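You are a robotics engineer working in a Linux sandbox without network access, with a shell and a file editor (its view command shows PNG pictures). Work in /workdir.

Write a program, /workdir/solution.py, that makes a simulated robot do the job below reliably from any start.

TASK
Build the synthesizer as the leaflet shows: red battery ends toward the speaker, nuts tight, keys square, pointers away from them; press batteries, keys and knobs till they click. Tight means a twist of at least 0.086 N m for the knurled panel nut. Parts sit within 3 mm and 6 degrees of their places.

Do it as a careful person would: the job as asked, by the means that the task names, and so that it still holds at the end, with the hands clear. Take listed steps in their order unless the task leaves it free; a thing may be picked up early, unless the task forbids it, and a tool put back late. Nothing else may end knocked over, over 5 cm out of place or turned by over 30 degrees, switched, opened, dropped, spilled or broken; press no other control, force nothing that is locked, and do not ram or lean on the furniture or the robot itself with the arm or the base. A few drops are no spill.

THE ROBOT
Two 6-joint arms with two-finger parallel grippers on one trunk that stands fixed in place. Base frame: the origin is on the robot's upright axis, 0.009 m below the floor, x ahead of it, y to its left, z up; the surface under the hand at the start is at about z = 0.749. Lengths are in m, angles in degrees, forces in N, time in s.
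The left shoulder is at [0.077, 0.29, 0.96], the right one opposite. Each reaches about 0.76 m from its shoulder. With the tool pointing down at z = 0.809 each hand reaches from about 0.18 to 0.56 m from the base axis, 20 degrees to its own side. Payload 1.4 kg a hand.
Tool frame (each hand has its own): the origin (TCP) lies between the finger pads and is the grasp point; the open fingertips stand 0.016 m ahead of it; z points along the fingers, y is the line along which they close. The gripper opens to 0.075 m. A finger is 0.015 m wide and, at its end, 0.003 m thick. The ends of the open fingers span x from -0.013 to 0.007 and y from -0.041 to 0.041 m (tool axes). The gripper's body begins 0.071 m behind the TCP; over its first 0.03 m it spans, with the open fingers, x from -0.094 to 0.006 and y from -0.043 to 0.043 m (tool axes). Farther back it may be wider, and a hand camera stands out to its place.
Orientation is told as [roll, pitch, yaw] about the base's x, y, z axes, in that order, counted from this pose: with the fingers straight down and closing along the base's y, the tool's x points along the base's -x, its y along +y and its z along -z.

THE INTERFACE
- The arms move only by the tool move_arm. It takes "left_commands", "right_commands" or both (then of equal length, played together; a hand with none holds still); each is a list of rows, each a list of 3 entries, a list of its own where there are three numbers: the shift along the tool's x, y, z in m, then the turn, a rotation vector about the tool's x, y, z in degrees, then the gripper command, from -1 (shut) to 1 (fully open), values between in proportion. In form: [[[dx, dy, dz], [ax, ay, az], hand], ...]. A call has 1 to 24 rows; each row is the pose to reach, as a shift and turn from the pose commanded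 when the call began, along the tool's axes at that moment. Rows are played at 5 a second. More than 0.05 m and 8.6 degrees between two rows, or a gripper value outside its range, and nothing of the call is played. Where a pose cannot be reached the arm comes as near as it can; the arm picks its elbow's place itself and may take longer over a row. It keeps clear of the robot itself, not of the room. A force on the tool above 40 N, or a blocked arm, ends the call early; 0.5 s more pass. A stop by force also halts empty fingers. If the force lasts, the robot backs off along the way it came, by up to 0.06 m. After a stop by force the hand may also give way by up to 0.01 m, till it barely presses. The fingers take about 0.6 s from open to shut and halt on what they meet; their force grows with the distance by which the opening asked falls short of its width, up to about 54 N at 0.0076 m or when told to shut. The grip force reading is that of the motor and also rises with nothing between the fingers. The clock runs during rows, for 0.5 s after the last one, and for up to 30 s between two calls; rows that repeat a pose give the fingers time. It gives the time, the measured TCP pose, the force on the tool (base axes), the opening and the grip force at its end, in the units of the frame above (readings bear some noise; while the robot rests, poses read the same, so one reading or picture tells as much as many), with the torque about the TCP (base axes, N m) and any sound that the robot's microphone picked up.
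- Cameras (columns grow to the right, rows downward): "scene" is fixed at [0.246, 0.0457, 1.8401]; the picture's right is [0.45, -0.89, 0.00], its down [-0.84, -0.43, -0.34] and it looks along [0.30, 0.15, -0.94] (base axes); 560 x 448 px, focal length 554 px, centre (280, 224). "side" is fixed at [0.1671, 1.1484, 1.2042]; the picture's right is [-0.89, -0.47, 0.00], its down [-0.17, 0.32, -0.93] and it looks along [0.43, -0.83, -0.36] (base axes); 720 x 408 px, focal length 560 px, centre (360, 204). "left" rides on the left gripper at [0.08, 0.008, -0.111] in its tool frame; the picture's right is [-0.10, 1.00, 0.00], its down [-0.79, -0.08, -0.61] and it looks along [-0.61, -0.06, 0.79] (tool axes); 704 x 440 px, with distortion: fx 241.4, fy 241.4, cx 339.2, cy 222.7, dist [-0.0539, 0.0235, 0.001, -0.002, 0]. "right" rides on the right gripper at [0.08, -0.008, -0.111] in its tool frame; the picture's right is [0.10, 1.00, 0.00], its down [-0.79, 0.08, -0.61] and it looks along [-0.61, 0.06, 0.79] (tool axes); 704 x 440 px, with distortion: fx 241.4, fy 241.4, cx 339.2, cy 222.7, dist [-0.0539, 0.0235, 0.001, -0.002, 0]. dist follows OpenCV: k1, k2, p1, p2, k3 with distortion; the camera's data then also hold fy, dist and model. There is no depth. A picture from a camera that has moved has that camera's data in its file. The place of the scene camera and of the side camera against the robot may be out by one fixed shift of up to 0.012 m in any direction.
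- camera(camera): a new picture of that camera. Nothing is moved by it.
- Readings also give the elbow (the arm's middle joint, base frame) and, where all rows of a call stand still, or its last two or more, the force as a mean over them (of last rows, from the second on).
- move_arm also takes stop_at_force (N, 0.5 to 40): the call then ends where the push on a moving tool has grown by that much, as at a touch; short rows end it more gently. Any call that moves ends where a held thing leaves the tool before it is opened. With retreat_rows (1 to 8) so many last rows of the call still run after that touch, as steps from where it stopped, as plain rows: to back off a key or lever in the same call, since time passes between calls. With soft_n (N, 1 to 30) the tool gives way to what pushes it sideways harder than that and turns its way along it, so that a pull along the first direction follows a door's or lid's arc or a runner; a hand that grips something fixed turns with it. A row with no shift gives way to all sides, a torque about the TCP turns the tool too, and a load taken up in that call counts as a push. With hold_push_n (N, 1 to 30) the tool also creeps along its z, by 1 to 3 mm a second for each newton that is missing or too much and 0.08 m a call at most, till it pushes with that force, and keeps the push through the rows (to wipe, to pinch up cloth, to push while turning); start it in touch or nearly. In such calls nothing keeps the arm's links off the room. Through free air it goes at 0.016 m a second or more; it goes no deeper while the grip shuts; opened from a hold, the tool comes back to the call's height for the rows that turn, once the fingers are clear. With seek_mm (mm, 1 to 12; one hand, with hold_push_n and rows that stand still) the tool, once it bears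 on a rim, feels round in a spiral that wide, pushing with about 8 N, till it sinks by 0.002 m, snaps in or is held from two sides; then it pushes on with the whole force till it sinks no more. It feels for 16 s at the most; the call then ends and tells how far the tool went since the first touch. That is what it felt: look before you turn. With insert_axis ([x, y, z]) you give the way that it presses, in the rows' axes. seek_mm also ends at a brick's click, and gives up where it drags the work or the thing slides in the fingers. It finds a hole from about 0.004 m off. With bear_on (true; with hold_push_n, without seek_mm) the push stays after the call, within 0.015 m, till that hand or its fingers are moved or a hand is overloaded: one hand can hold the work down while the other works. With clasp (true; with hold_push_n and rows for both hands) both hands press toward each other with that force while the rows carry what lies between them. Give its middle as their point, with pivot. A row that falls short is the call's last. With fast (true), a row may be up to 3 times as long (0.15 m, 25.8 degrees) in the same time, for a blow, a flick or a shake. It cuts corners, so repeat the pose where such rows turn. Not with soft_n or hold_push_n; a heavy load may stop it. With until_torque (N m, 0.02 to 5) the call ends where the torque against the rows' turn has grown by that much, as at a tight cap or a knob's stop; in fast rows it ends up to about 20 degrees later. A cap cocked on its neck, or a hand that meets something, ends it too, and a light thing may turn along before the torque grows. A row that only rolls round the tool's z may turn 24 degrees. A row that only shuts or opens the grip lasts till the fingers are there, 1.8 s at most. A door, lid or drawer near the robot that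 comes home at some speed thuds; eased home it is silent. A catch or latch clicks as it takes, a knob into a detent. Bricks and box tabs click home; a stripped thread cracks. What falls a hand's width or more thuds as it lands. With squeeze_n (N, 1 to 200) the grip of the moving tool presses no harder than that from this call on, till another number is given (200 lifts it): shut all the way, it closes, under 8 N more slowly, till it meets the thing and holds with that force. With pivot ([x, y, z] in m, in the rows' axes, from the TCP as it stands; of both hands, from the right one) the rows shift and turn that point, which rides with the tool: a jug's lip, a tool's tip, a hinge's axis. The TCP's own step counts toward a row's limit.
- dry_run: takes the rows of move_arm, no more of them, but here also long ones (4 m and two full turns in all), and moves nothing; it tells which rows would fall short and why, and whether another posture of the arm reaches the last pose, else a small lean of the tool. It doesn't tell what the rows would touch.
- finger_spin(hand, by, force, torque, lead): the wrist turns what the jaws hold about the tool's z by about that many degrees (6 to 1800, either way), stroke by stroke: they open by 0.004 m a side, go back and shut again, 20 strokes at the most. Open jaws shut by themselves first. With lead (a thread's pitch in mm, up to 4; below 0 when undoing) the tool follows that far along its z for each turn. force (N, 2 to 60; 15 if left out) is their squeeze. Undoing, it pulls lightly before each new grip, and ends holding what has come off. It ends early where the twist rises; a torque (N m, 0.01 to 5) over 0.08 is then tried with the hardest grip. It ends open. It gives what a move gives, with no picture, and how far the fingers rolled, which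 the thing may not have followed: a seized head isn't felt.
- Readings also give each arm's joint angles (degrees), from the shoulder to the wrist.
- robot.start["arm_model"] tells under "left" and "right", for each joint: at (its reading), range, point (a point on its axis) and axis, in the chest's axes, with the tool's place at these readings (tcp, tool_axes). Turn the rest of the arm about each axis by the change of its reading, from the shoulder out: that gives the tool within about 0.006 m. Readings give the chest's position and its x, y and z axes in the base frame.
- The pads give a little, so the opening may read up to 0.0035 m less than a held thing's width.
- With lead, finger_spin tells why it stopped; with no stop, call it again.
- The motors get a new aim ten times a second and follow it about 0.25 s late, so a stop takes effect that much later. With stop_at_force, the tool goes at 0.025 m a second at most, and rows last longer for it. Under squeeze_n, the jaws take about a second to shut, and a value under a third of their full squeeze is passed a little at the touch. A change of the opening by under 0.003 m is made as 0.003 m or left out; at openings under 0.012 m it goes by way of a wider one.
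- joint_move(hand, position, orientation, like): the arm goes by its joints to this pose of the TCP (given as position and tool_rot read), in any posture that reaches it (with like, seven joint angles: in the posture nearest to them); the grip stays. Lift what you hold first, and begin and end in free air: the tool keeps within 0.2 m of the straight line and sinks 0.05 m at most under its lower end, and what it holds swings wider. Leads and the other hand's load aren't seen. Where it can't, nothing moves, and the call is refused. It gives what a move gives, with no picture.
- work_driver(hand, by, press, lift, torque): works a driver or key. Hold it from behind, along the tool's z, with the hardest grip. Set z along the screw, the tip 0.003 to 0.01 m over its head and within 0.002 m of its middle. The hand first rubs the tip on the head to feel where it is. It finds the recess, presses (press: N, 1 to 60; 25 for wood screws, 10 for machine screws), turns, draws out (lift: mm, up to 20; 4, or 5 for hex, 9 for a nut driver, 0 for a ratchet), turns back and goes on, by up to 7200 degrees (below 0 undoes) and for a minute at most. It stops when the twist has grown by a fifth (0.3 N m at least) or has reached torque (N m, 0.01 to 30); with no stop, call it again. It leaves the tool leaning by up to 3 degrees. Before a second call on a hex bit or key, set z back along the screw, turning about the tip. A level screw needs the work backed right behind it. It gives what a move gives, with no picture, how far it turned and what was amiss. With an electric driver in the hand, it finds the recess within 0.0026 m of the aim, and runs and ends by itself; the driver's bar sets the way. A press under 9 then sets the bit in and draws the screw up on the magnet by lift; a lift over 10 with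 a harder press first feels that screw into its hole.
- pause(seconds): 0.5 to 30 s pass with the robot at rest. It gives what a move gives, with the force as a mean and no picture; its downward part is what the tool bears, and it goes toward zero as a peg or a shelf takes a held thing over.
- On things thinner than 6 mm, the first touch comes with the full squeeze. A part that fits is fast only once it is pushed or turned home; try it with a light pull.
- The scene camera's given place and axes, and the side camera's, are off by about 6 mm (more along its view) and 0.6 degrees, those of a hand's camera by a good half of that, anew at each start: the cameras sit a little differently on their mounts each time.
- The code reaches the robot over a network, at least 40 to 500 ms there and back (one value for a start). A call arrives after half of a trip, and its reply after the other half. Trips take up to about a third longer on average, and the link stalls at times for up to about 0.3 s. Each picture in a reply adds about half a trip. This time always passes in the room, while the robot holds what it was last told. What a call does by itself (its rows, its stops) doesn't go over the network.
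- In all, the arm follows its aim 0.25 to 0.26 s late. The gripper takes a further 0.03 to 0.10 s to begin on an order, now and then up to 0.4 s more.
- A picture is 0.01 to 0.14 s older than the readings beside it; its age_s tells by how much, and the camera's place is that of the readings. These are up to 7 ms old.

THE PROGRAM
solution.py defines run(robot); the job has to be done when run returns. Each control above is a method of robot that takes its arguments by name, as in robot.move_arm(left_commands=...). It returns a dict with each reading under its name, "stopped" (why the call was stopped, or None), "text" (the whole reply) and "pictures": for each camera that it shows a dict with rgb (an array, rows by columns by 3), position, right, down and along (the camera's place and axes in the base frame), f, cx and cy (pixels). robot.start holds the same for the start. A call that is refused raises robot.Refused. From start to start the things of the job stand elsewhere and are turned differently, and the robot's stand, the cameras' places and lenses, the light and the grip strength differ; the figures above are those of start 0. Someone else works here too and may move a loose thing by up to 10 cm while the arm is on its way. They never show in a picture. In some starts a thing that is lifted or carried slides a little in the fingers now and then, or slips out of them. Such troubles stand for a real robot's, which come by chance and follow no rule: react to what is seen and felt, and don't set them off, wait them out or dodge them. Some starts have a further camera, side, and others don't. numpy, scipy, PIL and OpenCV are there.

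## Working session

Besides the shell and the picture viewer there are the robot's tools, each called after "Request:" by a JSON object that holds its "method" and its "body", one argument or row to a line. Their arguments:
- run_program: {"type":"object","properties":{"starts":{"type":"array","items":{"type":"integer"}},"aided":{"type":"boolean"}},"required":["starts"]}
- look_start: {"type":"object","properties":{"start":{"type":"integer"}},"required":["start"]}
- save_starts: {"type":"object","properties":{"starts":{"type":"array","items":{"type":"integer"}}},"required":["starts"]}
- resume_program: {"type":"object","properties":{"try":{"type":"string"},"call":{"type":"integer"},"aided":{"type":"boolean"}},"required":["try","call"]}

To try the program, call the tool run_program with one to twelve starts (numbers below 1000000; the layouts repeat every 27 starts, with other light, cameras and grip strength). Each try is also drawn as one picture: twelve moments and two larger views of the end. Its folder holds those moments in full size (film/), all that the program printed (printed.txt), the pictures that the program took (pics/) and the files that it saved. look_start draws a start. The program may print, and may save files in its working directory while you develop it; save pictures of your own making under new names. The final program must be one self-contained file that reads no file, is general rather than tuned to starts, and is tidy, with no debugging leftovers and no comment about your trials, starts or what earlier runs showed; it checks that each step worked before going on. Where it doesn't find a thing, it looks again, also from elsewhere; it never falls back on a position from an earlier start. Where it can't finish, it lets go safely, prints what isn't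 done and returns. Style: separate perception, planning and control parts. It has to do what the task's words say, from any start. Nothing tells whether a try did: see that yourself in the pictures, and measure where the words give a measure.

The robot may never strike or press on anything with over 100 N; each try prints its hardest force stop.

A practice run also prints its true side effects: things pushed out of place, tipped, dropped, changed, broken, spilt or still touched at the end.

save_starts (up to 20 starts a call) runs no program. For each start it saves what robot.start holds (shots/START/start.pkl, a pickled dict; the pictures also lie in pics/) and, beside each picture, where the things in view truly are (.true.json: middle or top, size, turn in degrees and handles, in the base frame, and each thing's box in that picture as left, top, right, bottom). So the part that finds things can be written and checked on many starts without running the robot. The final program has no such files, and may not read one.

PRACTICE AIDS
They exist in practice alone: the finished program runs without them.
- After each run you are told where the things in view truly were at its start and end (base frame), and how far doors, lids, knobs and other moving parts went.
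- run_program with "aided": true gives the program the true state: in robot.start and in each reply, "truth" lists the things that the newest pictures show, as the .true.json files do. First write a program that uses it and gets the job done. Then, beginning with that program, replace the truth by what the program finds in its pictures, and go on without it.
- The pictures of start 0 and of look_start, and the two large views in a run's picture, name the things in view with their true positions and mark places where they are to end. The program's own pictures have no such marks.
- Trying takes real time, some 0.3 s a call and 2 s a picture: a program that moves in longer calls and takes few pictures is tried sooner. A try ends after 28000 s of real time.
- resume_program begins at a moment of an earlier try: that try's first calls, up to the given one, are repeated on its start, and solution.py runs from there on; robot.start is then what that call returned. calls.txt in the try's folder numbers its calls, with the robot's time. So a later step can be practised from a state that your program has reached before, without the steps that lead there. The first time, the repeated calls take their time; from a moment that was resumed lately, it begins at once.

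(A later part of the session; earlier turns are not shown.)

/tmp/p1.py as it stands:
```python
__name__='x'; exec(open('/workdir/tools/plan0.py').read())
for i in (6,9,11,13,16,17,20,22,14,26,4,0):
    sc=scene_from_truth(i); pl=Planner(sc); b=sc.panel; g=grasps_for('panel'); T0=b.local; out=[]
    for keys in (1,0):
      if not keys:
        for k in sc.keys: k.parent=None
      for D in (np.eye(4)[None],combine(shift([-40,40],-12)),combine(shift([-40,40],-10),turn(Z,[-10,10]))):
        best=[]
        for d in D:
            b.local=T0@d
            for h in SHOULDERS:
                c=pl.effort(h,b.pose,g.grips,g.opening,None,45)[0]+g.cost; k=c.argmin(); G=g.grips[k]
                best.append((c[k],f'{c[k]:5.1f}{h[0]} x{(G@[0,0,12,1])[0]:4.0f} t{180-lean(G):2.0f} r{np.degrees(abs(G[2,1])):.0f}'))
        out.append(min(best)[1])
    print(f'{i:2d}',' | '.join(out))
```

```bash
cd /workdir && echo 'ArmModel.OFFSET_DOUBT=(0.3,0.4,0.5,3,2.5,3)' > /tmp/p1.py && (python tools/sv.py '034_start*' 0/1 long > /tmp/o0.txt 2>&1 & PATCH=/tmp/p1.py python tools/sv.py '034_start*' 0/1 long > /tmp/o1.txt 2>&1; wait); cat /tmp/o0.txt; echo; cat /tmp/o1.txt; sed -n 1,300p parts/c_track.py
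```

```text
158 [ 1.9 -1.3] [-5.  1.  6.] sy 0.6 11s
159 [-0.9 -0.7] [5. 3. 3.] sy 0.7 14s
160 [2.9 0.1] [12. -3. -4.] sy 0.9 17s circuit board 7
161 [ 5.2 -0.3] [12. -1. -2.] sy 0.7 15s
162 [-2.7 -2.6] [ 8. -4.  0.] sy 0.7 8s
163 [-0.3 -2.5] [-7.  4. -0.] sy 0.6 9s
164 [3.7 0.3] [-3.  1.  2.] sy 0.6 13s
173 [ 0.2 -1.7] [18.  0. -5.] sy 0.7 10s
175 [ 1.9 -1.8] [-6. -4.  1.] sy 0.7 11s
176 [-1.7 -4.3] [13. -5. -6.] sy 0.6 9s

158 [ 2.  -1.2] [-5.  2.  7.] sy 0.6 11s
159 [ 0.3 -1.9] [6. 4. 3.] sy 0.7 14s
160 [-1.1 -1.6] [ 8. -4. -1.] sy 0.6 11s
161 [ 4.1 -0.5] [11. -2. -3.] sy 0.7 17s
162 [-2.2 -2.5] [ 8. -4.  0.] sy 0.7 9s
163 [-0.2 -2.6] [-5.  5. -2.] sy 0.6 9s
164 [3.7 0.3] [-3.  1.  3.] sy 0.6 11s
173 [ 0.5 -1.5] [16. -0. -3.] sy 0.7 11s
175 [ 1.8 -2.1] [-6. -2.  1.] sy 0.8 11s
176 [-2.2 -4.6] [12. -5. -7.] sy 0.6 9s
# =============================================================================
# Perception 1: fitting a shape's edges to a picture
# =============================================================================

class Picture:
    """A camera's picture and its lens. Points are given in the camera's frame."""

    def __init__(self, data):
        self.smooth = cv2.GaussianBlur(data["rgb"].astype(np.float32), (0, 0), 0.7)
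        self.size = np.array(self.smooth.shape[1::-1])
        self.focal, self.centre = data["f"], np.array([data["cx"], data["cy"]])
        self.distortion = np.array(data.get("dist", np.zeros(5)), float)
        axes = Rotation.from_matrix(np.transpose([data["right"], data["down"], data["along"]]))
        self.reported = pose(axes.as_matrix(), np.multiply(data["position"], 1000))
        self.covered = np.zeros(self.smooth.shape[:2], np.uint8)

    def project(self, points):
        x, y = np.moveaxis(points[..., :2] / np.maximum(points[..., 2:], 1), -1, 0)
        k1, k2, p1, p2, k3 = self.distortion
        r = np.minimum(x * x + y * y, 6)
        gain = 1 + r * (k1 + r * (k2 + r * k3)) + np.clip(2 * (p1 * y + p2 * x), -0.1, 0.1)
        return np.stack([x * gain + p2 * r, y * gain + p1 * r], -1) * self.focal + self.centre

    def rays(self, pixels):
        flat = (np.reshape(pixels, (-1, 1, 2)) - self.centre) / self.focal
        return np.c_[cv2.undistortPoints(flat, np.eye(3), self.distortion)[:, 0], np.ones(len(flat))]

    def sample(self, pixels, image=None):
        """Colours at a two-dimensional array of pixel positions."""
        return cv2.remap(self.smooth if image is None else image, pixels.astype(np.float32), None,
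                         cv2.INTER_LINEAR, borderMode=cv2.BORDER_REPLICATE)

    def log_blur(self, pixels):
        return cv2.GaussianBlur(cv2.log(self.smooth + 25), (0, 0), pixels)

    def shows(self, points):
        pixels = self.project(points)
        inside = (points[..., Z] > 20) & (pixels > 3).all(-1) & (pixels < self.size - 4).all(-1)
        column, row = pixels[inside].astype(int).T
        inside[inside] = self.covered[row, column] == 0
        return inside

    def cover(self, shape, view):
        """Marks where the camera's own gripper hides the view."""
        for solid in shape.solids:
            points = carry(view, solid.points)
            if points[:, Z].min() > 5:
                between = (points[:, None] + points[None]).reshape(-1, 3) / 2
                cv2.fillConvexPoly(self.covered, cv2.convexHull(self.project(between).round().astype(np.int32)), 1)
        self.covered[int(0.7 * self.size[1]):] = 1
        self.covered = cv2.dilate(self.covered, np.ones((5, 5), np.uint8))


def trace(placed, rays):
    """Depth and colour that rays from the camera meet among (shape, view) pairs."""
    depth, colour = np.full(len(rays), np.inf), np.full((len(rays), 3), np.nan)
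    directions = unit(rays)
    for shape, view in placed:
        middle = view[:3, 3]
        if (directions @ middle).max() ** 2 > middle @ middle - shape.radius ** 2:
            shape.cast(-middle @ view[:3, :3], rays @ view[:3, :3], depth, colour)
    return depth, colour


class Outline:
    """Points on those edges of a shape that a picture should show, view being its pose in the camera."""
    FEWEST = 8

    def __init__(self, picture, shape, view, others, spacing):
        self.picture = picture
        first, second = (shape.sides @ inv(view)[:, 3] > 0).T
        shown = (first != second) | (first & second & shape.sharp)
        edges = shape.edges[shown]
        ends = np.clip(picture.project(carry(view, edges)), -300, 1000)
        counts = norm(ends[:, 0] - ends[:, 1], axis=1) * shape.weights[shown] / spacing
        run = np.r_[0, np.cumsum(counts)]
        marks = np.arange(0.5, run[-1])
        index = np.searchsorted(run, marks) - 1
        along = edges[index, 1] - edges[index, 0]
        self.points = edges[index, 0] + along * ((marks - run[index]) / counts[index])[:, None]
        self.along, self.contrast = unit(along), np.zeros_like(along)
        self.keep(picture.shows(carry(view, self.points)))
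        if len(self.points):
            self.drop_hidden(view, [(shape, view)] + others)
        self.share = len(self.points) / max(len(marks), 1)
        self.usable = len(self.points) >= self.FEWEST

    def keep(self, which):
        self.points, self.along, self.contrast = self.points[which], self.along[which], self.contrast[which]

    def drop_hidden(self, view, placed):
        """Also notes which way the colour should change across each edge, where that is known."""
        pixels, normals = self.in_picture(view)
        beside = self.picture.rays([pixels - 0.8 * normals, pixels + 0.8 * normals])
        depth, colour = trace(placed, np.vstack([carry(view, self.points), beside]))
        _, before, after = np.split(colour, 3)
        dark_before, dark_after = (side[:, 0] == COLOURS["rubber"][0] for side in (before, after))
        change = np.nan_to_num(after - before)
        hue = change - 0.8 * change.mean(1, keepdims=True)
        on_felt = (before[:, :1] == COLOURS["felt"][0]) | (after[:, :1] == COLOURS["felt"][0])
        change = np.where((norm(hue, axis=1, keepdims=True) > 55) | on_felt, hue, change)
        change += 200.0 * (dark_before * 1 - dark_after)[:, None]
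        self.contrast = unit(change) * (norm(change, axis=1, keepdims=True) > 50)
        self.keep((depth[:len(pixels)] > 0.997) & ~(dark_before & dark_after))

    def in_picture(self, view):
        pixels, ahead = self.picture.project(carry(view, [self.points, self.points + 0.1 * self.along]))
        return pixels, unit(ahead - pixels)[:, ::-1] * [1, -1]

    def motion(self, view, directions):
        """How far each point moves along a direction in the picture, for each part of a twist."""
        points = carry(view, self.points)
        pull = np.c_[directions, -(directions * points[:, :2]).sum(1) / points[:, Z]]
        pull = pull * self.picture.focal / points[:, 2:] @ view[:3, :3]
        return np.c_[pull, np.cross(self.points, pull)]

    def match(self, view, span):
        """The likeliest edge within span pixels of each point: its place, normal, strength and darker side."""
        pixels, normals = self.in_picture(view)
        steps = np.arange(-span - 1.5, span + 1.6, 0.5)
        line = pixels[:, None] + normals[:, None] * steps[:, None]
        profile = sum(self.picture.sample(line + normals[:, None, ::-1] * [k, -k]) for k in (-1, 0, 1)) / 3
        change = profile[:, 2:] - profile[:, :-2]
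        slope = norm(change, axis=2)
        middle, steps = slope[:, 1:-1], steps[2:-2]
        peak = (middle >= slope[:, 2:]) & (middle > slope[:, :-2]) & (middle > 4)
        # In shadow the brightness may change the wrong way, but the hue still changes as it should.
        hue = (profile - profile.mean(2, keepdims=True)) / (profile.mean(2, keepdims=True) + 25)
        in_colour, in_hue = (np.einsum("ijk,ik->ij", a, self.contrast) for a in (change[:, 1:-1], hue[:, 3:-1] - hue[:, 1:-3]))
        peak &= (in_colour >= 0.3 * middle * self.contrast.any(1)[:, None]) | (in_hue > 0.03)
        relative = (middle / (profile[:, 2:-2].mean(2) + 25)) ** 2
        strength = peak * relative / (relative + 0.01)
        best = (strength * np.exp(-0.85 * (steps / span) ** 2)).argmax(1)
        rows = np.arange(len(best))
        low, top, high = (slope[rows, best + k] for k in range(3))
        offset = steps[best] + 0.25 * np.clip((low - high) / np.minimum(low - 2 * top + high, -1e-6), -1, 1)
        darker = np.tanh((profile[rows, best] - profile[rows, best + 4]).mean(1) / 40)
        return pixels + normals * offset[:, None], normals, strength[rows, best], darker


def likeness(picture, shape, view, others):
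    """The share of a shape's visible area that has about the hue it should have."""
    grid = np.mgrid[-1:1:13j, -1:1:13j, :1].reshape(3, -1).T
    rays = view[:3, 3] + 0.8 * shape.radius * grid
    depth, colour = trace([(shape, view)], rays)
    shown = (depth < trace(others, rays)[0]) & picture.shows(rays)
    if not shown.any():
        return 0
    seen, wanted = np.log([picture.sample(picture.project(rays[None, shown]))[0] + 25, np.nan_to_num(colour[shown]) + 25])
    seen, wanted = seen - seen.mean(1, keepdims=True), wanted - wanted.mean(1, keepdims=True)
    along = (seen * unit(wanted)).sum(1)
    return np.where(norm(wanted, axis=1) < 0.2, norm(seen, axis=1) < 0.3,
                    (along > 0.85 * norm(seen, axis=1)) & (along > 0.3 * norm(wanted, axis=1))).mean()


Fit = namedtuple("Fit", "score view share information pull")
USUAL_SPILL, SPILL_DOUBT = 0.2, 0.3


def refine(picture, shape, others, expected, spread, view):
    """Moves a view till the shape's edges lie on the picture's, held to the expected view by its spread.

    Light spills over edges toward their darker side; by how many pixels is fitted along with the view.
    """
    spacing = np.clip(shape.radius * picture.focal / norm(view[:3, 3]) / 12, 1.2, 3)
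    stiffness, spill = block_diag(inv(spread + doubt(0.3, 0.1)), SPILL_DOUBT ** -2), USUAL_SPILL
    for spans in ((3.5, 2.5), (2, 2)):
        outline = Outline(picture, shape, view, others, spacing)
        if not outline.usable:
            return Fit(0, view, 0, None, None)
        trust = 12 / (1 + len(outline.points) / 40)
        for span in spans:
            found, normals, strength, darker = outline.match(view, span)
            motion = np.c_[outline.motion(view, normals), darker]
            for _ in range(3):
                miss = ((found - picture.project(carry(view, outline.points))) * normals).sum(1) - spill * darker
                weighted = motion.T * trust * strength / (1 + (miss / (0.4 * span)) ** 2) ** 2
                information, pull = weighted @ motion, weighted @ miss
                strayed = np.r_[twist_between(expected, view), spill - USUAL_SPILL]
                step = np.linalg.solve(information + stiffness, pull - stiffness @ strayed)
                view, spill = moved(view, step[:6]), spill + step[6]
    pull -= information @ step
    information -= np.outer(information[6], information[6]) / (information + stiffness)[6, 6]
    return Fit((strength * np.exp(-0.8 * miss ** 2)).mean(), view, outline.share, information[:6, :6], pull[:6])


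def likely_views(picture, shape, others, expected, spread):
    """A coarse-to-fine random search for the few views, within the spread, that lie best on edges."""
    outline = Outline(picture, shape, expected, others, 2)
    if not outline.usable:
        return [expected]
    random = np.random.default_rng(len(outline.points))
    outline.keep(random.permutation(len(outline.points))[:160])
    pixels, normals = (a.astype(np.float32) for a in outline.in_picture(expected))
    root = np.linalg.cholesky(spread + doubt(0.1, 0.01))
    motion = np.stack([outline.motion(expected, normals * 0 + axis) for axis in np.eye(2)], 1).reshape(-1, 6) @ root
    metric = motion.T @ motion / len(pixels)
    reach = np.sqrt(np.trace(metric))
    if reach < 1.5:
        return [expected]
    guesses = np.vstack([np.zeros(6), 1.3 * random.normal(size=(int(min(100 * reach, 1500)), 6))])
    known, contrast = outline.contrast.any(1), outline.contrast.astype(np.float32)
    for blur in np.repeat([b for b in (3.5, 2.4, 1.6) if b < reach / 4] + [1.0], 2):
        image = picture.log_blur(blur)
        places = pixels + (guesses @ motion.T).astype(np.float32).reshape(len(guesses), -1, 2)
        across = normals * np.float32(blur)
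        change = picture.sample(places + across, image) - picture.sample(places - across, image)
        slope = np.where(known, np.einsum("ijk,jk->ij", change, contrast).clip(0),
                         np.sqrt(np.einsum("ijk,ijk->ij", change, change)))
        merit = (slope / (slope + 0.25)).mean(1) - 0.001 * (guesses ** 2).sum(1)
        best = guesses[np.argsort(-merit)[:int(np.clip(2 * reach, 8, 30))]]
        jitter = np.linalg.cholesky(inv(2 * np.eye(6) + 0.75 * metric / blur ** 2))
        guesses = np.vstack([best, np.repeat(best, 20, 0) + random.normal(size=(20 * len(best), 6)) @ jitter.T])
    distinct = []
    for guess in best:
        if all((guess - other) @ metric @ (guess - other) > 6 for other in distinct):
            distinct.append(guess)
    return [moved(expected, root @ guess) for guess in distinct[:3]]


def locate(picture, shape, others, expected, spread):
    fits = [refine(picture, shape, others, expected, spread, view)
            for view in likely_views(picture, shape, others, expected, spread)]
    return max(fits, key=lambda fit: fit.score)


# =============================================================================
# Perception 2: one Kalman filter over the arms' errors and all poses
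# =============================================================================

class Belief:
    """The joint covariance of members that each own some slots and can be corrected."""

    def __init__(self):
        self.covariance = np.zeros((0, 0))
        self.members = []

    def enrol(self, member, covariance):
        size = len(self.covariance)
        self.covariance = np.pad(self.covariance, (0, len(covariance)))
        self.covariance[size:, size:] = covariance
        self.members.append(member)
        return slice(size, size + len(covariance))

    def fade(self, slots, memory, noise):
        """Keeps that share of the errors in these slots and adds fresh ones."""
        self.covariance[slots] *= np.reshape(memory, (-1, 1))
        self.covariance[:, slots] *= memory
        self.covariance[slots, slots] += noise

    def expect(self, camera, body):
        """A body's view in a camera, how it depends on the slots, and its spread."""
        place = body.pose
        sensitivity = adjoint(inv(place)) @ (body.sensitivity() - camera.sensitivity())
        return inv(camera.pose) @ place, sensitivity, sensitivity @ self.covariance @ sensitivity.T

    def surprise(self, camera, body, fit):
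        """By how many standard deviations a fit differs from what was expected."""
        view, _, spread = self.expect(camera, body)
        spread = spread + doubt(0.7, 0.35)
        push = np.linalg.solve(np.eye(6) + fit.information @ spread,
                               fit.information @ twist_between(view, fit.view) + fit.pull)
        return np.sqrt(push @ spread @ push)

    def fuse(self, camera, body, fit):
        total = np.zeros(len(self.covariance))
        for _ in range(3):
            view, sensitivity, spread = self.expect(camera, body)
            gain = self.covariance @ sensitivity.T @ inv(np.eye(6) + fit.information @ spread)
            step = gain @ (fit.information @ (sensitivity @ total - twist_between(fit.view, view)) + fit.pull) - total
            for member in self.members:
                member.correct(step[member.slots])
            total += step
            if abs(step).max() < 1:
                break
        shrunk = self.covariance - gain @ fit.information @ (sensitivity @ self.covariance)
        self.covariance = (shrunk + shrunk.T) / 2


class Body:
    """A thing with a pose in its parent, which is an arm, another body or None."""

    def __init__(self, belief, name, shape=None):
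        self.belief, self.name, self.shape = belief, name, shape
        self.kind = name.split()[-1]
        self.parent, self.local = None, np.eye(4)
        self.slots = belief.enrol(self, np.zeros((6, 6)))

    def put(self, parent, local, spread):
        self.parent, self.local = parent, local
        self.belief.fade(self.slots, 0, spread)
        return self

    def loosen(self, spread):
        self.belief.fade(self.slots, 1, spread)

    def correct(self, step):
        if step.any():
            self.local = moved(self.local, step)
```

```bash
cd /workdir && ls runs | wc -l && ls runs/*/replies.pkl | wc -l && (PATCH=/tmp/p1.py python tools/sv.py '033_start*,031_start*,030_start*' 0/2 long > /tmp/o0.txt 2>&1 & PATCH=/tmp/p1.py python tools/sv.py '033_start*,031_start*,030_start*' 1/2 long > /tmp/o1.txt 2>&1; wait); cat /tmp/o0.txt /tmp/o1.txt | sort -n
```

```text
74
54
117 [2.4 0.3] [10. -3.  1.] sy 0.8 11s
120 [ 3.2 -2. ] [9. 0. 4.] sy 0.6 9s
123 [3.8 0.8] [2. 6. 2.] sy 0.6 9s
124 [ 1.9 -0.5] [-13.   3.  -1.] sy 0.7 10s
138 [-0.5 -2.7] [ 14.  -1. -10.] sy 0.7 12s
139 [ 2.7 -0.8] [17. -1.  1.] sy 0.6 11s
140 [ 2.4 -0.2] [2. 4. 2.] sy 0.6 21s
141 [2.1 0.4] [-23.   1.   5.] sy 0.8 11s
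142 [ 0.6 -1.3] [-5. -5.  2.] sy 0.7 12s
143 [ 0.7 -1.4] [-6.  2.  0.] sy 0.6 12s
144 [2.5 0.9] [12. -5.  1.] sy 0.8 10s
145 [3.7 0. ] [ 1. -1.  0.] sy 0.6 9s
147 [ 4.  -1.9] [11.  1.  4.] sy 0.6 9s
148 [ 4.3 -4.8] [-4. -4.  0.] sy 0.8 9s
150 [3.7 0.8] [ 4.  5. -4.] sy 0.6 10s
151 [ 3.5 -0. ] [-9.  2. -6.] sy 0.7 17s
152 [ 0.6 -1.4] [0. 1. 3.] sy 0.7 19s
153 [ 1.2 -1.1] [ 2. -3. -2.] sy 0.6 9s
154 [ 1.  -1.9] [14.  1. -2.] sy 0.6 12s
155 [ 1.  -2.5] [ 18.  -3. -11.] sy 0.9 11s
156 [-0.7 -4.2] [11.  1.  7.] sy 0.7 11s
157 [ 0.2 -1.3] [-7. -3.  2.] sy 0.9 13s
168 [2.2 0.3] [-26.   1.   6.] sy 0.7 9s
169 [ 1.4 -1.1] [-3. -4.  3.] sy 0.6 18s
```

```bash
cd /workdir && cat parts/a_geometry.py parts/b_shapes.py
```

```text
"""Builds the synthesizer kit with two arms, guided by the hand cameras.

Parts of this file: geometry, shapes, perception, planning, control, the job.
Lengths are in mm and angles in degrees; poses are 4x4 matrices, and a twist
is a small change of pose (three mm, three radians).
"""
import contextlib
import functools
import itertools
import re
from collections import namedtuple

import cv2
import numpy as np
from numpy.linalg import LinAlgError, inv, norm
from scipy.linalg import block_diag
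from scipy.spatial import ConvexHull
from scipy.spatial.transform import Rotation

# =============================================================================
# Geometry
# =============================================================================

X, Y, Z = range(3)
UP = np.array([0.0, 0.0, 1.0])
FINGERS_DOWN = np.diag([-1.0, 1.0, -1.0, 1.0])


def pose(rotation, position=(0, 0, 0)):
    result = np.eye(4)
    result[:3, :3], result[:3, 3] = rotation, position
    return result


def shift(x=0.0, y=0.0, z=0.0):
    """A translation; arrays give a stack of them."""
    offset = np.stack(np.broadcast_arrays(x, y, z), -1)
    result = np.tile(np.eye(4), offset.shape[:-1] + (1, 1))
    result[..., :3, 3] = offset
    return result


def turn(axis, degrees):
    """A rotation about X, Y or Z; an array of angles gives a stack of them."""
    angle = np.radians(degrees)
    i, j = (axis + 1) % 3, (axis + 2) % 3
    result = np.tile(np.eye(4), np.shape(angle) + (1, 1))
    result[..., i, i] = result[..., j, j] = np.cos(angle)
    result[..., j, i], result[..., i, j] = np.sin(angle), -np.sin(angle)
    return result


def combine(*stacks):
    """All products of one pose from each stack."""
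    result = np.eye(4)[None]
    for stack in stacks:
        result = (result[:, None] @ np.reshape(stack, (1, -1, 4, 4))).reshape(-1, 4, 4)
    return result


def carry(frame, points):
    """Points given in a frame (or in each of a stack), in that frame's parent."""
    return np.atleast_2d(points) @ np.swapaxes(frame[..., :3, :3], -1, -2) + frame[..., None, :3, 3]


def unit(vectors):
    return vectors / np.maximum(norm(vectors, axis=-1, keepdims=True), 1e-12)


def moved(frame, twist):
    return frame @ pose(Rotation.from_rotvec(twist[3:]).as_matrix(), twist[:3])


def twist_between(first, second):
    change = inv(first) @ second
    return np.r_[change[:3, 3], Rotation.from_matrix(change[:3, :3]).as_rotvec()]


def adjoint(frame):
    """The matrix that takes a twist from a frame into its parent."""
    rotation, (x, y, z) = frame[:3, :3], frame[:3, 3]
    result = np.zeros((6, 6))
    result[:3, :3] = result[3:, 3:] = rotation
    result[:3, 3:] = np.array([[0, -z, y], [z, 0, -x], [-y, x, 0]]) @ rotation
    return result


def doubt(mm, degrees, frame=np.eye(4)):
    """Covariance of a frame's own twist, from deviations along its parent's axes."""
    axes = adjoint(pose(frame[:3, :3].T))
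    return axes @ np.diag(np.r_[np.ones(3) * mm, np.radians(np.ones(3) * degrees)] ** 2) @ axes.T


def heading(vector):
    return np.degrees(np.arctan2(vector[..., Y], vector[..., X]))


def lean(frame):
    """Angle between a frame's z and its parent's."""
    return np.degrees(np.arccos(np.clip(frame[..., Z, Z], -1, 1)))


def wrapped(degrees, period=360):
    return (degrees + period / 2) % period - period / 2


def aligned(frame, own, wanted):
    """The frame turned in place, the shortest way, so that direction own becomes wanted."""
    rotation = Rotation.align_vectors([wanted], [own])[0].as_matrix()
    return pose(rotation @ frame[:3, :3], frame[:3, 3])


def apart(first, second, reach):
    """How far apart two poses lie, seen from above, at that distance along their x."""
    ends = [[-reach, 0, 0], [reach, 0, 0]]
    return norm((carry(first, ends) - carry(second, ends))[..., :2], axis=-1).max(-1)


def flat_under(frame):
    """The level pose at height zero with the frame's place and heading."""
    return shift(*frame[:2, 3]) @ turn(Z, heading(frame[:3, X]))


SHOULDERS = {"left": np.array([60.0, 300.0, 960.0]), "right": np.array([60.0, -300.0, 960.0])}
JOINT_AXES = (Z, Y, Y, Y, X, Z)
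LINKS = np.array([[0, 0, 0], [20, 0, 0], [0, 0, 264], [-60, 0, 245], [0, 0, 74], [0, 0, 0], [44, 0, 166.3]])
LINK_MASSES = np.array([0, 1.5, 1.0, 0.45, 0.4, 0.7])
LINK_CENTRES = np.array([[0, 0, 0], [0, 0, 130], [-50, 0, 120], [0, 0, 60], [0, 0, 20], [0, 0, 70]])


def joint_frames(side, joints):
    """The frames of the six joints and, last, of the tool."""
    frame, frames = shift(*SHOULDERS[side]), []
    for link, axis, angle in zip(shift(*LINKS.T), JOINT_AXES + (Z,), [*joints, 0]):
        frame = frame @ link @ turn(axis, angle)
        frames.append(frame)
    return np.array(frames)


def joint_twists(frames):
    """Columns: the twist in the base frame for one radian of each joint."""
    axes = frames[range(6), :3, JOINT_AXES]
    return np.c_[np.cross(frames[:6, :3, 3], axes), axes].T


def gravity_torques(frames):
    """What the arm's own weight does to each joint, in N m."""
    weights = -9.81 * LINK_MASSES[:, None] * UP
    wrenches = np.c_[weights, np.cross(carry(frames[:6], LINK_CENTRES[:, None])[:, 0], weights)]
    return (joint_twists(frames).T * np.cumsum(wrenches[::-1], 0)[::-1]).sum(1) / 1000


def solve_joints(side, tool):
    """Joint angles for a tool pose or a stack of them; NaN where out of reach."""
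    wrist = carry(tool, -LINKS[6])[..., 0, :] - SHOULDERS[side]
    swing = heading(wrist)
    local = turn(Z, -swing) @ tool
    pitch = np.arctan2(local[..., X, Z], local[..., Z, Z]) % (2 * np.pi)
    out = norm(wrist[..., :2], axis=-1) - LINKS[1, X] - LINKS[4, Z] * np.sin(pitch)
    up = wrist[..., Z] - LINKS[4, Z] * np.cos(pitch)
    upper, fore = norm(LINKS[2]), norm(LINKS[3])
    cosine = (out ** 2 + up ** 2 - upper ** 2 - fore ** 2) / (2 * upper * fore)
    bend = np.arccos(np.where(abs(cosine) <= 1, cosine, np.nan))
    shoulder = np.arctan2(out, up) - np.arctan2(fore * np.sin(bend), upper + fore * cosine)
    elbow = bend + np.arctan2(-LINKS[3, X], LINKS[3, Z])
    sideways = -np.arcsin(np.clip(local[..., Y, Z], -1, 1))
    roll = np.arctan2(local[..., Y, X], local[..., Y, Y])
    return np.degrees(np.stack([np.radians(swing), shoulder, elbow, pitch - shoulder - elbow, sideways, roll], -1))
# =============================================================================
# Shapes: the kit, the trays and the gripper as sets of convex solids
# =============================================================================

COLOURS = {
    "wood": (120, 78, 60), "black": (45, 45, 48), "white": (235, 235, 230), "red": (200, 58, 50),
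    "yellow": (215, 190, 45), "green": (65, 145, 76), "blue": (55, 90, 185), "teal": (72, 168, 133),
    "slate": (60, 60, 66), "pale": (190, 190, 185), "pine": (225, 200, 160), "felt": (119, 115, 112),
    "rubber": (20, 20, 20), None: (np.nan,) * 3}


class Solid:
    """The convex hull of points. Its silhouette shows in pictures, with creases also its sharp edges."""

    def __init__(self, points, colour=None, creases=False, weight=1.0):
        self.points = np.array(points, float)
        self.colour = colour
        hull = ConvexHull(self.points)
        planes = hull.equations
        self.planes = planes[np.unique(planes.round(3) + 0.0, axis=0, return_index=True)[1]]
        pairs = np.c_[np.repeat(np.arange(len(planes)), 3), hull.neighbors.ravel()]
        corners = np.stack([np.roll(hull.simplices, k, 1) for k in (-1, -2)], -1).reshape(-1, 2)
        cosine = planes[pairs, :3].prod(1).sum(1)
        keep = (pairs[:, 0] < pairs[:, 1]) & (cosine < 0.9999) & (weight > 0)
        if np.ptp(self.points[:, Z]) < 0.4:
            keep &= (planes[pairs, Z] > 0.99).any(1)
            creases = True
        self.edges, self.sides = self.points[corners[keep]], planes[pairs[keep]]
        self.sharp = (cosine[keep] < 0.6) & creases
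        self.weights = np.full(keep.sum(), weight)

    def hit(self, eye, rays):
        """How many ray lengths from the eye each ray enters; inf where it misses."""
        slope = rays @ self.planes[:, :3].T + 1e-12
        reach = -(self.planes[:, :3] @ eye + self.planes[:, 3]) / slope
        enter = np.where(slope < 0, reach, -np.inf).max(1)
        leave = np.where(slope > 0, reach, np.inf).min(1)
        return np.where((enter > 0) & (enter < leave), enter, np.inf)


def in_bounds(points, cloud, margin):
    return ((points > cloud.min(0) - margin) & (points < cloud.max(0) + margin)).all(1)


class Shape:
    def __init__(self, solids):
        self.solids = solids
        self.points, self.edges, self.sides, self.sharp, self.weights = (
            np.concatenate([getattr(solid, field) for solid in solids])
            for field in ("points", "edges", "sides", "sharp", "weights"))
        self.centres = np.array([solid.points.mean(0) for solid in solids])
        self.radii = np.array([norm(s.points - c, axis=1).max() for s, c in zip(solids, self.centres)])
        self.radius = norm(self.points, axis=1).max()

    def cast(self, eye, rays, depth, colour):
        """Enters into depth and colour where this shape is the nearest that the rays meet."""
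        towards = self.centres - eye
        near = (towards @ unit(rays).T) ** 2 > ((towards ** 2).sum(1) - self.radii ** 2)[:, None]
        for index in np.flatnonzero(near.any(1)):
            which = np.flatnonzero(near[index])
            reach = self.solids[index].hit(eye, rays[which])
            nearer = reach < depth[which]
            depth[which[nearer]] = reach[nearer]
            colour[which[nearer]] = COLOURS[self.solids[index].colour]

    def distance(self, points, most):
        """About how far each point lies outside the shape, up to most; below zero inside it."""
        result = np.full(len(points), float(most))
        near = np.flatnonzero(in_bounds(points, self.points, most))
        nearby = points[near]
        for solid in self.solids if len(near) else []:
            which = near[in_bounds(nearby, solid.points, most)]
            result[which] = np.minimum(result[which], (points[which] @ solid.planes[:, :3].T + solid.planes[:, 3]).max(1))
        return result


def block(x, y, length, width, bottom, top, colour=None, bevel=0.0, **style):
    half = np.array([length, width, top - bottom]) / 2
    corners = np.array(list(itertools.product((-1, 1), repeat=3)))
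    points = np.vstack([corners * (half - bevel * (1 - axis)) for axis in np.eye(3)])
    return Solid(points + [x, y, (top + bottom) / 2], colour, **style)


def lathe(x, y, profile, colour=None, facets=20, **style):
    """An upright round solid from (radius, height) pairs."""
    circle = turn(Z, np.arange(facets) * 360 / facets)[:, :3, X] * 1.008
    return Solid(np.vstack([circle * radius + [x, y, z] for radius, z in profile]), colour, **style)


def drum(x, y, radius, bottom, top, colour=None, **style):
    return lathe(x, y, [(radius, bottom), (radius, top)], colour, **style)


STUDS = (-118, 118)
HOLDERS = (-70, -8)
SPEAKER_RING = 68
HOLE_PITCH = 40
KEY_PLACES = [(x, -14) for x in (-80, -40, 0, 40, 80)]
KNOB_PLACES = {"red": (-60, 13), "yellow": (-20, 13), "green": (20, 13), "blue": (60, 13)}
TRAY_HEIGHT = 8

# Where the parts belong in the plinth's frame, in the leaflet's order.
SEATS = [*shift(HOLDERS, 0, 28.7), shift(SPEAKER_RING, 0, 28.2), shift(z=42.3), shift(z=51.7), *shift(STUDS, 0, 61.2),
         *(shift(x, y, 63.2) for x, y in [*KNOB_PLACES.values(), *KEY_PLACES])]
SYMMETRIES = {"battery": turn(X, range(-30, 31, 10)), "speaker": turn(Z, range(0, 360, 15)),
              "nut": turn(Z, range(0, 360, 15)), "key": turn(Z, range(0, 360, 90))}
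# Heights over a seat: at which a part touches nothing yet, and below which it has entered.
CLEAR_OF_SEAT = {"battery": 16, "speaker": 12, "board": 28, "panel": 20, "nut": 16, "knob": 17, "key": 15}
SUNK_IN = {"battery": 6.3, "speaker": 3, "board": 5, "panel": 5.5, "nut": 6.5, "knob": 5.5, "key": 3.5}
LONG_KINDS = ("tray", "plinth", "board", "panel")
CLICKING = ("battery", "knob", "key")
ON_STEMS = ("nut", "knob", "key")
NUT_PITCH, NUT_TRAVEL, NUT_TWIST, STROKE = 0.7, 5, 0.15, 94


def plinth_shape():
    solids = [block(0, 0, 260, 79.5, 0.5, 18, "wood", bevel=2, weight=0.5),
              drum(SPEAKER_RING, 0, 14.9, 18, 22.3, "black"), drum(SPEAKER_RING, 0, 12.4, 22.3, 22.35, weight=0.3)]
    for x in STUDS:
        solids += [drum(x, 0, 5.4, 18, 41.5, facets=6), lathe(x, 0, [(2.35, 41.5), (2.35, 64.3), (1.3, 65.3)])]
    for x in HOLDERS:
        solids += [block(x, -25, 55.6, 14.5, 18, 18.1, "white"), block(x - 19.2, -25, 9.4, 2.4, 18, 18.2, "black"),
                   block(x + 19.2, -25, 9.4, 2.4, 18, 18.2, "red"), block(x + 19.2, -25, 2.4, 9.4, 18, 18.2, "red"),
                   block(x, 0, 55.6, 16.8, 18, 20.4, "black")]
        solids += [block(x + along, y, 5.8, 2.7, 18, 29.3, "black") for along in (-17, 17) for y in (-9.1, 9.1)]
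        solids += [block(x + along, 0, 2.5, 9.3, 18, 32.3) for along in (-27.6, 27.6)]
    return Shape(solids)


def board_shape():
    solids = [block(0, 0, 252, 58, 0, 1.8, "green", weight=0.6)]
    for x in STUDS:
        solids += [drum(x, 0, 5.9, 1.8, 9.3, creases=True), drum(x, 0, 2.8, 9.3, 9.35)]
    for x, y in KEY_PLACES:
        solids += [block(x, y, 13.6, 13.6, 1.8, 9, "black"), lathe(x, y, [(3, 9), (3, 21.9), (1.5, 23.4)], "pale")]
    for x, y in KNOB_PLACES.values():
        solids += [block(x, y, 12.5, 12.5, 1.8, 8.8, "blue"), lathe(x, y, [(2.9, 8.8), (2.9, 22.7), (1.5, 24.1)])]
    return Shape(solids)


def panel_shape():
    solids = [block(0, 0, 251.9, 57.9, 0, 3, "slate", weight=0.6)]
    solids += [drum(x, 0, 2.75, 3, 3.05) for x in STUDS] + [drum(x, y, 4.2, 3, 3.05) for x, y in KEY_PLACES]
    for colour, (x, y) in KNOB_PLACES.items():
        solids += [drum(x, y, 12.7, 3, 3.03, colour), drum(x, y, 9.7, 3, 3.06, "slate"), drum(x, y, 4.2, 3, 3.1)]
    return Shape(solids)


def battery_shape():
    """It lies along x, the red end ahead."""
    standing = [drum(0, 0, 7.1, -25, 12.3, "teal"), lathe(0, 0, [(7.1, 12.3), (7.1, 22.8), (6, 23.8)], "red")]
    return Shape([Solid(carry(turn(Y, 90), solid.points), solid.colour) for solid in standing])


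def speaker_shape():
    return Shape([drum(0, 0, 11, -10, 1), drum(0, 0, 20, 1, 10), drum(0, 0, 17.5, 10, 10.05, "black")])


def nut_shape():
    """The knurled head, the collar under it and both ends of the bore."""
    return Shape([drum(0, 0, 8.25, -2.4, 6.3, creases=True), drum(0, 0, 5, -6.5, -2.4), drum(0, 0, 2.5, -6.55, -6.1),
                  drum(0, 0, 5, 6.3, 6.32, "pale", weight=0), drum(0, 0, 2.5, 6.3, 6.35, "black", weight=2.5)])


def key_shape():
    corners = [drum(x, y, 1.85, -4.4, 6.6, facets=12).points for x in (-7.1, 7.1) for y in (-7.1, 7.1)]
    return Shape([Solid(np.vstack(corners), "white", creases=True), drum(0, 0, 5, -6.5, -4.4, "white", weight=0)])


def knob_shape(colour):
    """The body, and on it the pointer along y."""
    return Shape([lathe(0, 0, [(8.7, -8), (8.15, 7.9)], colour, creases=True),
                  block(0, 4, 2.65, 8.2, 8, 8.15, "black" if colour == "yellow" else "white", weight=2)])


def tray_shape(side):
    """Its felt floor and the wooden rests for the parts."""
    floor, pine = TRAY_HEIGHT, {"colour": "pine", "weight": 0.5}
    solids = [block(0, 0, 273, 260.5, 0, floor, creases=True, weight=0.3),
              block(0, 0, 264, 251, floor, floor + 0.05, "felt", weight=0.3)]
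    if side == "right":
        return Shape(solids + [block(93.6, y, 48, 6.7, floor, 18, **pine) for y in (-100.7, 100.7)])
    solids += [block(49, y, 41, 7.2, floor, 18, **pine) for y in (-75.5, 75.5)]
    solids += [drum(-60.2, -90.5, 16.8, floor, 11.7, **pine), drum(-60.2, -90.5, 11.7, 11.7, 11.75, weight=0.5)]
    for y in (78.7, -7.1):
        solids += [block(-85.1, y, 11, 44, floor, 10.8, **pine)]
        solids += [block(-85.1 + a, y + b, 3, 6, floor, 18.3, **pine) for a in (-9, 9) for b in (-17, 17)]
    return Shape(solids)


# A finger from tip to root: z, front x, back x, inner y and outer y from the pad's plane.
FINGER = np.array([[14, 5.6, -5, 0, 2.7], [-12, 5.3, -27.8, 0.5, 7.5],
                   [-51.4, 5.9, -65, 3.9, 23.1], [-66, 5.7, -65, 2.8, 23.6]])
FINGERTIP = 14.5


@functools.cache
def finger_shape(opening):
    def section(index, sign):
        z, front, back, inner, outer = FINGER[index]
        return [(x, sign * (opening / 2 + y), z)
                for x, y in ((front, inner), (back, inner), (front, outer), (back, 0.7 * outer))]
    solids = [Solid(section(k, sign) + section(k + 1, sign), "rubber", weight=k < 2)
              for sign in (-1, 1) for k in range(3)]
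    return Shape(solids + [block(-44, 0, 100, 100, -95, -64, "rubber", weight=0),
                           drum(-44, 0, 35, -260, -95, "rubber", facets=8, weight=0)])


def hand_points(openings):
    """Points all over the gripper and its camera for each opening, and the room that each point should keep."""
    heights = np.array([FINGERTIP, 12, 9, 5, 0, -6, -13, -21, -30, -40, -50])
    front, back, inner, outer = (np.interp(-heights, -FINGER[:, 0], column) for column in FINGER.T[1:])
    edges = ((front, inner), (back, inner), (front, outer), (back, 0.7 * outer), ((front + back) / 2, 0.9 * outer))
    finger = np.vstack([np.c_[x, y, heights] for x, y in edges]) + np.multiply.outer(openings, [[0, 0.5, 0]])
    rest = np.array([*itertools.product((-110, -95, -80), np.linspace(-43, 43, 6), [-71]), (55, 0, -118),
                     *itertools.product((-62, -40, -17, 6), (-43, 43), [-71]),
                     *itertools.product((74, 88, 102), (-20, -7, 7, 20), [-108])])
    points = np.concatenate([finger, finger * [1, -1, 1], np.broadcast_to(rest, finger.shape[:-2] + rest.shape)], -2)
    return points, 0.055 * (FINGERTIP - points[..., Z])
```

```bash
cd /workdir && cat parts/d_scene.py parts/g_control.py
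```

```text
def read_tool(reply, side):
    """The tool's pose as the motors read it."""
    rotation = Rotation.from_euler("xyz", reply[side + "_tool_rot"], degrees=True).as_matrix()
    return pose(rotation, np.multiply(reply[side + "_position"], 1000)) @ FINGERS_DOWN


Shot = namedtuple("Shot", "side picture joints opening")
View = namedtuple("View", "picture camera")
FAINTLY_SEEN, CLEARLY_SEEN = 0.28, 0.42


class Scene:
    """All that is known about the arms, their cameras and the things on the table."""
    TABLE_HEIGHT = 743

    def __init__(self, start):
        self.belief = belief = Belief()
        self.arms = {side: ArmModel(belief, side) for side in SHOULDERS}
        self.mounts, self.cameras, self.fingers = {}, {}, {}
        self.table = Body(belief, "table").put(None, shift(z=self.TABLE_HEIGHT), doubt((0, 0, 10), 0))
        self.trays = [Body(belief, side + " tray", tray_shape(side)) for side in SHOULDERS]
        self.plinth = Body(belief, "plinth", plinth_shape())
        self.batteries = [Body(belief, "battery", battery_shape()) for _ in HOLDERS]
        self.speaker = Body(belief, "speaker", speaker_shape())
        self.board = Body(belief, "circuit board", board_shape())
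        self.panel = Body(belief, "front panel", panel_shape())
        self.nuts = [Body(belief, "nut", nut_shape()) for _ in STUDS]
        self.knobs = [Body(belief, colour + " knob", knob_shape(colour)) for colour in KNOB_PLACES]
        self.keys = [Body(belief, "key", key_shape()) for _ in KEY_PLACES]
        self.parts = [self.plinth, *self.batteries, self.speaker, self.board, self.panel,
                      *self.nuts, *self.knobs, *self.keys]
        self.readings = start
        self.catch_up()
        for side, arm in self.arms.items():
            self.mounts[side] = inv(read_tool(start, side)) @ Picture(start["pictures"][side]).reported
            self.cameras[side] = Body(belief, "camera").put(arm, self.mounts[side], doubt((2, 2, 4), 0.25))
            self.fingers[side] = Body(belief, "fingers").put(arm, np.eye(4), doubt(0.3, 0.1))

    def catch_up(self):
        """Sets the arms' models to the latest readings."""
        for side, arm in self.arms.items():
            arm.read(solve_joints(side, read_tool(self.readings, side)), 1000 * self.readings[side + "_opening"])

    def shot(self, side, data):
        picture = Picture(data)
        joints = solve_joints(side, picture.reported @ inv(self.mounts[side]))
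        return Shot(side, picture, joints, self.arms[side].opening)

    def recall(self, shot):
        """Sets the arm's model to the moment of a shot; gives the picture with the camera's pose."""
        self.arms[shot.side].read(shot.joints, shot.opening)
        return View(shot.picture, self.cameras[shot.side].pose)

    def mask_gripper(self, shot):
        shot.picture.covered[:] = 0
        shot.picture.cover(finger_shape(round(shot.opening)), inv(self.cameras[shot.side].local))

    def known(self, without=None):
        """The things whose place is known, save one and what it carries."""
        return [body for body in self.trays + self.parts if body.parent and without not in (body, body.parent)]

    def layers(self):
        """The plinth and the long parts on it, topmost first."""
        return [body for body in (self.panel, self.board) if body.parent is self.plinth] + [self.plinth]

    def floor(self, points, without=None):
        """The height of the table, or of the long things on it, at each point."""
        points = np.c_[points[:, :2], np.full(len(points), self.table.pose[Z, 3])]
        above = points.mean(0) + 1e5 * UP
        placed = [(body.shape, shift(*-above) @ body.pose) for body in self.known(without) if body.kind in LONG_KINDS]
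        depth, _ = trace(placed, points - above)
        return points[:, Z] + 1e5 * (1 - np.minimum(depth, 1))

    def gaps(self, points, most, without=None):
        """How far each point lies from the nearest known thing, up to most."""
        result = np.minimum(points[:, Z] - self.table.pose[Z, 3], most)
        for body in self.known(without):
            near = np.flatnonzero(in_bounds(points, carry(body.pose, body.shape.points), most))
            result[near] = np.minimum(result[near], body.shape.distance(carry(inv(body.pose), points[near]), most))
        return result

    def occupied(self, points, radius):
        """Whether a known small part lies that near to each point, or just under it."""
        middles = [body.pose[:3, 3] for body in self.known() if body.kind not in LONG_KINDS]
        offsets = np.reshape(middles, (-1, 3)) - points[..., None, :]
        return ((norm(offsets[..., :2], axis=-1) < radius) & (abs(offsets[..., Z]) < 22)).any(-1)

    def beyond_trays(self, points):
        """Whether each point lies farther out than the tray next to it, as the leaflet with its drawings does."""
        offsets = np.array([carry(inv(tray.pose), points) for tray in self.trays if tray.parent] or [0 * points])
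        return np.choose(norm(offsets, axis=2).argmin(0), offsets[..., X]) > 175

    def placed(self, camera, without):
        """The shapes around, with their views in a camera."""
        return [(body.shape, inv(camera) @ body.pose) for body in self.known() if body is not without]

    def measure(self, shot, body):
        """Fits a body to a shot; a fit far from what was expected scores less."""
        camera = self.cameras[shot.side]
        expected, _, spread = self.belief.expect(camera, body)
        fit = locate(shot.picture, body.shape, self.placed(camera.pose, body), expected, spread)
        return fit._replace(score=fit.score and fit.score / (1 + (self.belief.surprise(camera, body, fit) / 7) ** 4))

    def track(self, shot, body, least=CLEARLY_SEEN, share=0.0, leeway=None):
        """Corrects all estimates by a body's edges in a shot; gives the fit, or None if it isn't seen there.

        The leeway is how far the body may have moved; that is granted only where it fits clearly better.
        """
        fit = self.measure(shot, body)
        if leeway is not None:
            movable = self.plinth if body in self.layers() else body
            movable.loosen(leeway)
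            elsewhere = self.measure(shot, body)
            if elsewhere.score > max(fit.score + 0.1, CLEARLY_SEEN) and elsewhere.share > max(0.7 * fit.share, share, 0.15):
                fit = elsewhere
            else:
                movable.loosen(-leeway)
        if fit.score < least or fit.share < share:
            return None
        self.belief.fuse(self.cameras[shot.side], body, fit)
        return fit

    def track_fingers(self, shot):
        """Finds how the camera sits on its hand from the fingers' outline."""
        self.fingers[shot.side].shape = finger_shape(shot.opening)
        return self.track(shot, self.fingers[shot.side], 0.6)
# =============================================================================
# Control: moving one arm
# =============================================================================

class Setback(Exception):
    """A step has not worked; the job looks again and tries anew."""


class Displaced(Setback):
    """The plinth has been moved."""


class Lost(Exception):
    """The job can't go on."""


class Arm:
    """The joints are soft and stick, so fine moves carry a small, fading shake that works them loose."""
    FRICTION = np.array([0.3, 0.75, -0.55, 0.35, 0.45, 0.35])
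    STIFFNESS = np.array([80, 80, 80, 10, 10, 5])
    TRAVEL_HEIGHT = 95
    STRETCHED_ELBOW = 62

    def __init__(self, robot, scene, side, team):
        self.robot, self.scene, self.side, self.team = robot, scene, side, team
        self.model = scene.arms[side]
        self.aim, self.aim_known = self.model.reading, False
        self.droop = np.array([0, 0, -0.2, 0.1, -0.05, 0])
        self.opening = 75
        self.load = None
        self.snapped = False

    def tool_at(self, joints):
        return joint_frames(self.side, joints)[-1]

    def order(self, control, **arguments):
        try:
            reply = self.scene.readings = control(**arguments)
        except self.robot.Refused as refusal:
            raise Setback(str(refusal)) from refusal
        self.scene.catch_up()
        self.snapped |= any(sound in str(reply.get("heard")) for sound in ("snap", "click"))
        if reply["stopped"]:
            for arm in self.team.values():
                arm.aim, arm.aim_known = arm.model.reading, False
            raise Setback(reply["stopped"])

    def play(self, path, **options):
        """Plays joint angles, one set to a row; tells whether the arm could follow them to the end."""
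        for first in range(0, len(path), 24):
            batch, start = path[first:first + 24], self.tool_at(self.aim)
            twists = [twist_between(start, self.tool_at(joints)) for joints in batch]
            rows = [[(t[:3] / 1000).tolist(), np.degrees(t[3:]).tolist(), self.opening / 37.5 - 1] for t in twists]
            self.order(self.robot.move_arm, **{self.side + "_commands": rows}, **options)
            fell_short = re.search(r"row (\d+): [^)]*short by", self.scene.readings["text"])
            if fell_short:
                self.aim, self.aim_known = [self.aim, *batch][int(fell_short[1]) - 1], False
                return False
            self.aim = batch[-1]
        return True

    def steps(self, waypoints, mm=40, degrees=7):
        """The way from the present aim through the waypoints, cut into rows."""
        path = []
        for start, end in zip([self.aim, *waypoints], waypoints):
            tools = [self.tool_at(joints) for joints in np.linspace(start, end, 5)]
            twists = np.array([twist_between(a, b) for a, b in zip(tools, tools[1:])])
            count = 4 * max(norm(twists[:, :3], axis=1).max() / mm, np.degrees(norm(twists[:, 3:], axis=1)).max() / degrees)
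            path += list(np.linspace(start, end, int(np.ceil(count - 1e-3)) + 1)[1:])
        return path

    def raised(self, joints, mm):
        """Joint angles for the tool that much higher; at full stretch the shoulder lifts it."""
        higher = solve_joints(self.side, shift(z=mm) @ self.tool_at(joints))
        if ((higher > JOINT_LOW - 1) & (higher < JOINT_HIGH + 1)).all():
            return higher
        reach = norm((self.tool_at(joints)[:3, 3] - SHOULDERS[self.side])[:2])
        return joints - np.eye(6)[1] * np.degrees(mm / reach)

    def aloft(self, joints):
        """The same posture, raised till hand and load pass over everything."""
        points = hand_points(75)[0]
        if self.load:
            points = np.vstack([points, carry(self.load.local, self.load.shape.points)])
        lowest = carry(self.model.askew @ self.tool_at(joints + self.model.errors[0]), points)[:, Z].min()
        return self.raised(joints, max(self.scene.table.pose[Z, 3] + self.TRAVEL_HEIGHT - lowest, 0))

    def jump(self, joints):
        """A move in free air that needs no knowledge of the present aim."""
        tool = self.tool_at(joints)
        angles = Rotation.from_matrix((tool @ FINGERS_DOWN)[:3, :3]).as_euler("xyz", degrees=True)
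        self.order(self.robot.joint_move, hand=self.side, position=(tool[:3, 3] / 1000).tolist(),
                   orientation=angles.tolist())
        self.aim, self.aim_known = joints, True

    def travel(self, joints):
        """Up, across and down."""
        if not self.aim_known:
            self.play(self.steps([self.raised(self.aloft(self.aim), 20)]))
            self.jump(self.aim)
        across = np.linspace(self.aim, joints, 2 + int(abs(joints - self.aim).max() / 25))
        if self.play(self.steps([self.aloft(between) for between in across] + [joints]) + [joints]):
            self.aim_known = abs(self.aim - self.model.reading).max() < 4
        else:
            with contextlib.suppress(Setback):
                self.jump(self.aloft(joints))
                self.play(self.steps([joints]))

    def hover(self, tool, height=HOVER):
        self.travel(self.raised(self.joints_for(tool), height))

    def lift(self, mm):
        self.play(self.steps([self.raised(self.aim, mm)], 12))

    def joints_for(self, tool):
        joints = self.model.reading_for(tool)
        if not np.isfinite(joints).all():
            raise Setback("out of reach")
        return joints + self.droop

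    def shaken(self, path, strength=2.5):
        sizes = np.r_[np.full(len(path), strength), np.linspace(3, 0.8, 12), 0]
        rows = path + (path or [self.aim])[-1:] * 13
        return list(rows + np.outer(sizes * (-1) ** np.arange(len(rows), 0, -1), self.FRICTION))

    def ease(self, tool, mm=8):
        """A slow, shaken move; gives by how much the tool has missed its aim."""
        arrived = self.play(self.shaken(self.steps([self.joints_for(tool)], mm, 2)))
        if not arrived or "leant on" in self.scene.readings["text"]:
            self.aim_known = False
            raise Setback("something is in the arm's way")
        return self.model.pose[:3, 3] - tool[:3, 3]

    def settle(self, tool, within=0.6):
        """Brings the tool to a pose in free air; learns how far the joints droop there, or else what their aim is."""
        for _ in range(3):
            miss = self.ease(tool)
            lag = self.aim - self.model.reading - self.droop
            if self.aim_known and norm(miss) < 8:
                self.droop += 0.25 * lag
            else:
                self.aim, self.aim_known = self.aim - 0.7 * lag, False
            if norm(miss) < within:
                break

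    def reach(self, tool):
        """Brings the tool to a pose close to things, making up for what it misses by; gives the last miss.

        A stretched arm ends each move some mm off by chance, shaken or not, so it is only nudged till it is there.
        """
        bias, misses = np.zeros(3), [self.ease(tool)]
        for slack in np.linspace(1, 1.8, 14):
            miss, heights = misses[-1], np.array(misses)[-3:, Z]
            arrived = norm(miss[:2]) < 1.3 * slack and abs(miss[Z] + 0.4) < 1.6 * slack
            if arrived or len(misses) > 2 and heights.min() > 1 and np.ptp(heights) < 0.8:
                break
            bias = (bias - 0.5 * miss.clip(-4, 4)).clip(-7, 7)
            if self.aim[2] < self.STRETCHED_ELBOW:
                self.play([self.joints_for(shift(*bias) @ tool)])
            else:
                self.ease(shift(*bias) @ tool)
            misses.append(self.model.pose[:3, 3] - tool[:3, 3])
        return misses[-1]

    def open_to(self, opening):
        self.opening, self.load = opening, None
        self.play([self.aim] * 2)

    def grip(self, squeeze):
        """Shuts the jaws and gives their opening. A part that shifts as they close may stop the call."""
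        self.opening, joints = 0, self.aim
        try:
            self.play([joints] * 2, squeeze_n=squeeze)
        except Setback:
            self.play([joints] * 4, squeeze_n=squeeze)
        return self.model.opening

    def yielding(self, force):
        """How far the joints give way while the fingertips push with this force."""
        frames = joint_frames(self.side, self.model.reading)
        tip = carry(frames[-1], [0, 0, FINGERTIP])[0]
        return np.degrees(np.r_[force, np.cross(tip, force)] @ joint_twists(frames) / 1000 / self.STIFFNESS)

    def press(self, forces):
        """Pushes down harder and harder till something snaps home, and eases off again."""
        touching = self.model.reading + self.droop
        for force in forces:
            if self.snapped or not self.play(self.steps([touching + self.yielding(-force * UP)], 6, 3)):
                break
        self.play(self.steps([touching], 12, 4))

    def rub(self, tool, inner, outer):
        """Rubs the load around a pose in a widening spiral, bearing down lightly."""
        bearing = self.yielding(-2.5 * UP)
        offsets = turn(Z, np.arange(24) * 30)[:, :3, X] * np.linspace(inner, outer, 24)[:, None]
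        path = [self.joints_for(shift(*offset) @ tool) + bearing for offset in offsets]
        self.play(self.shaken(path)[:23] + path[-1:])

    def pull(self, start, end):
        """Draws the fingertips from one pose to another while they bear down, leading them till they are there."""
        bearing, way, begun = self.yielding(-3 * UP), (end - start)[:3, 3], self.model.pose
        self.play(self.steps([self.joints_for(start) + bearing], 6, 2))
        for lead in range(-8, 25, 4):
            self.play(self.shaken(self.steps([self.joints_for(shift(*lead * unit(way)) @ end) + bearing], 3, 2), 1))
            if (self.model.pose - begun)[:3, 3] @ unit(way) > norm(way) - 3:
                break
        self.play(self.steps([self.model.reading + self.droop], 12, 4))

    def wind(self, path):
        """Turns what the jaws hold along a path, leading the joints by their friction; tells whether it resisted."""
        try:
            self.play(list(path + 0.8 * abs(self.FRICTION) * np.tanh(np.gradient(path, axis=0) / 0.15))[1:], until_torque=0.11)
        except Setback:
            return True
        return False

    def wrench(self, joints, twist):
        """Turns on clockwise in small steps; tells whether the wrist came to bear this twist, friction aside."""
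        self.play([joints] * 2, squeeze_n=200)
        for _ in range(10):
            self.play([self.aim + 0.7 * np.eye(6)[5]] * 2)
            if np.radians((self.aim - self.model.reading - self.FRICTION)[5]) * self.STIFFNESS[5] > twist:
                return True
        return False
```

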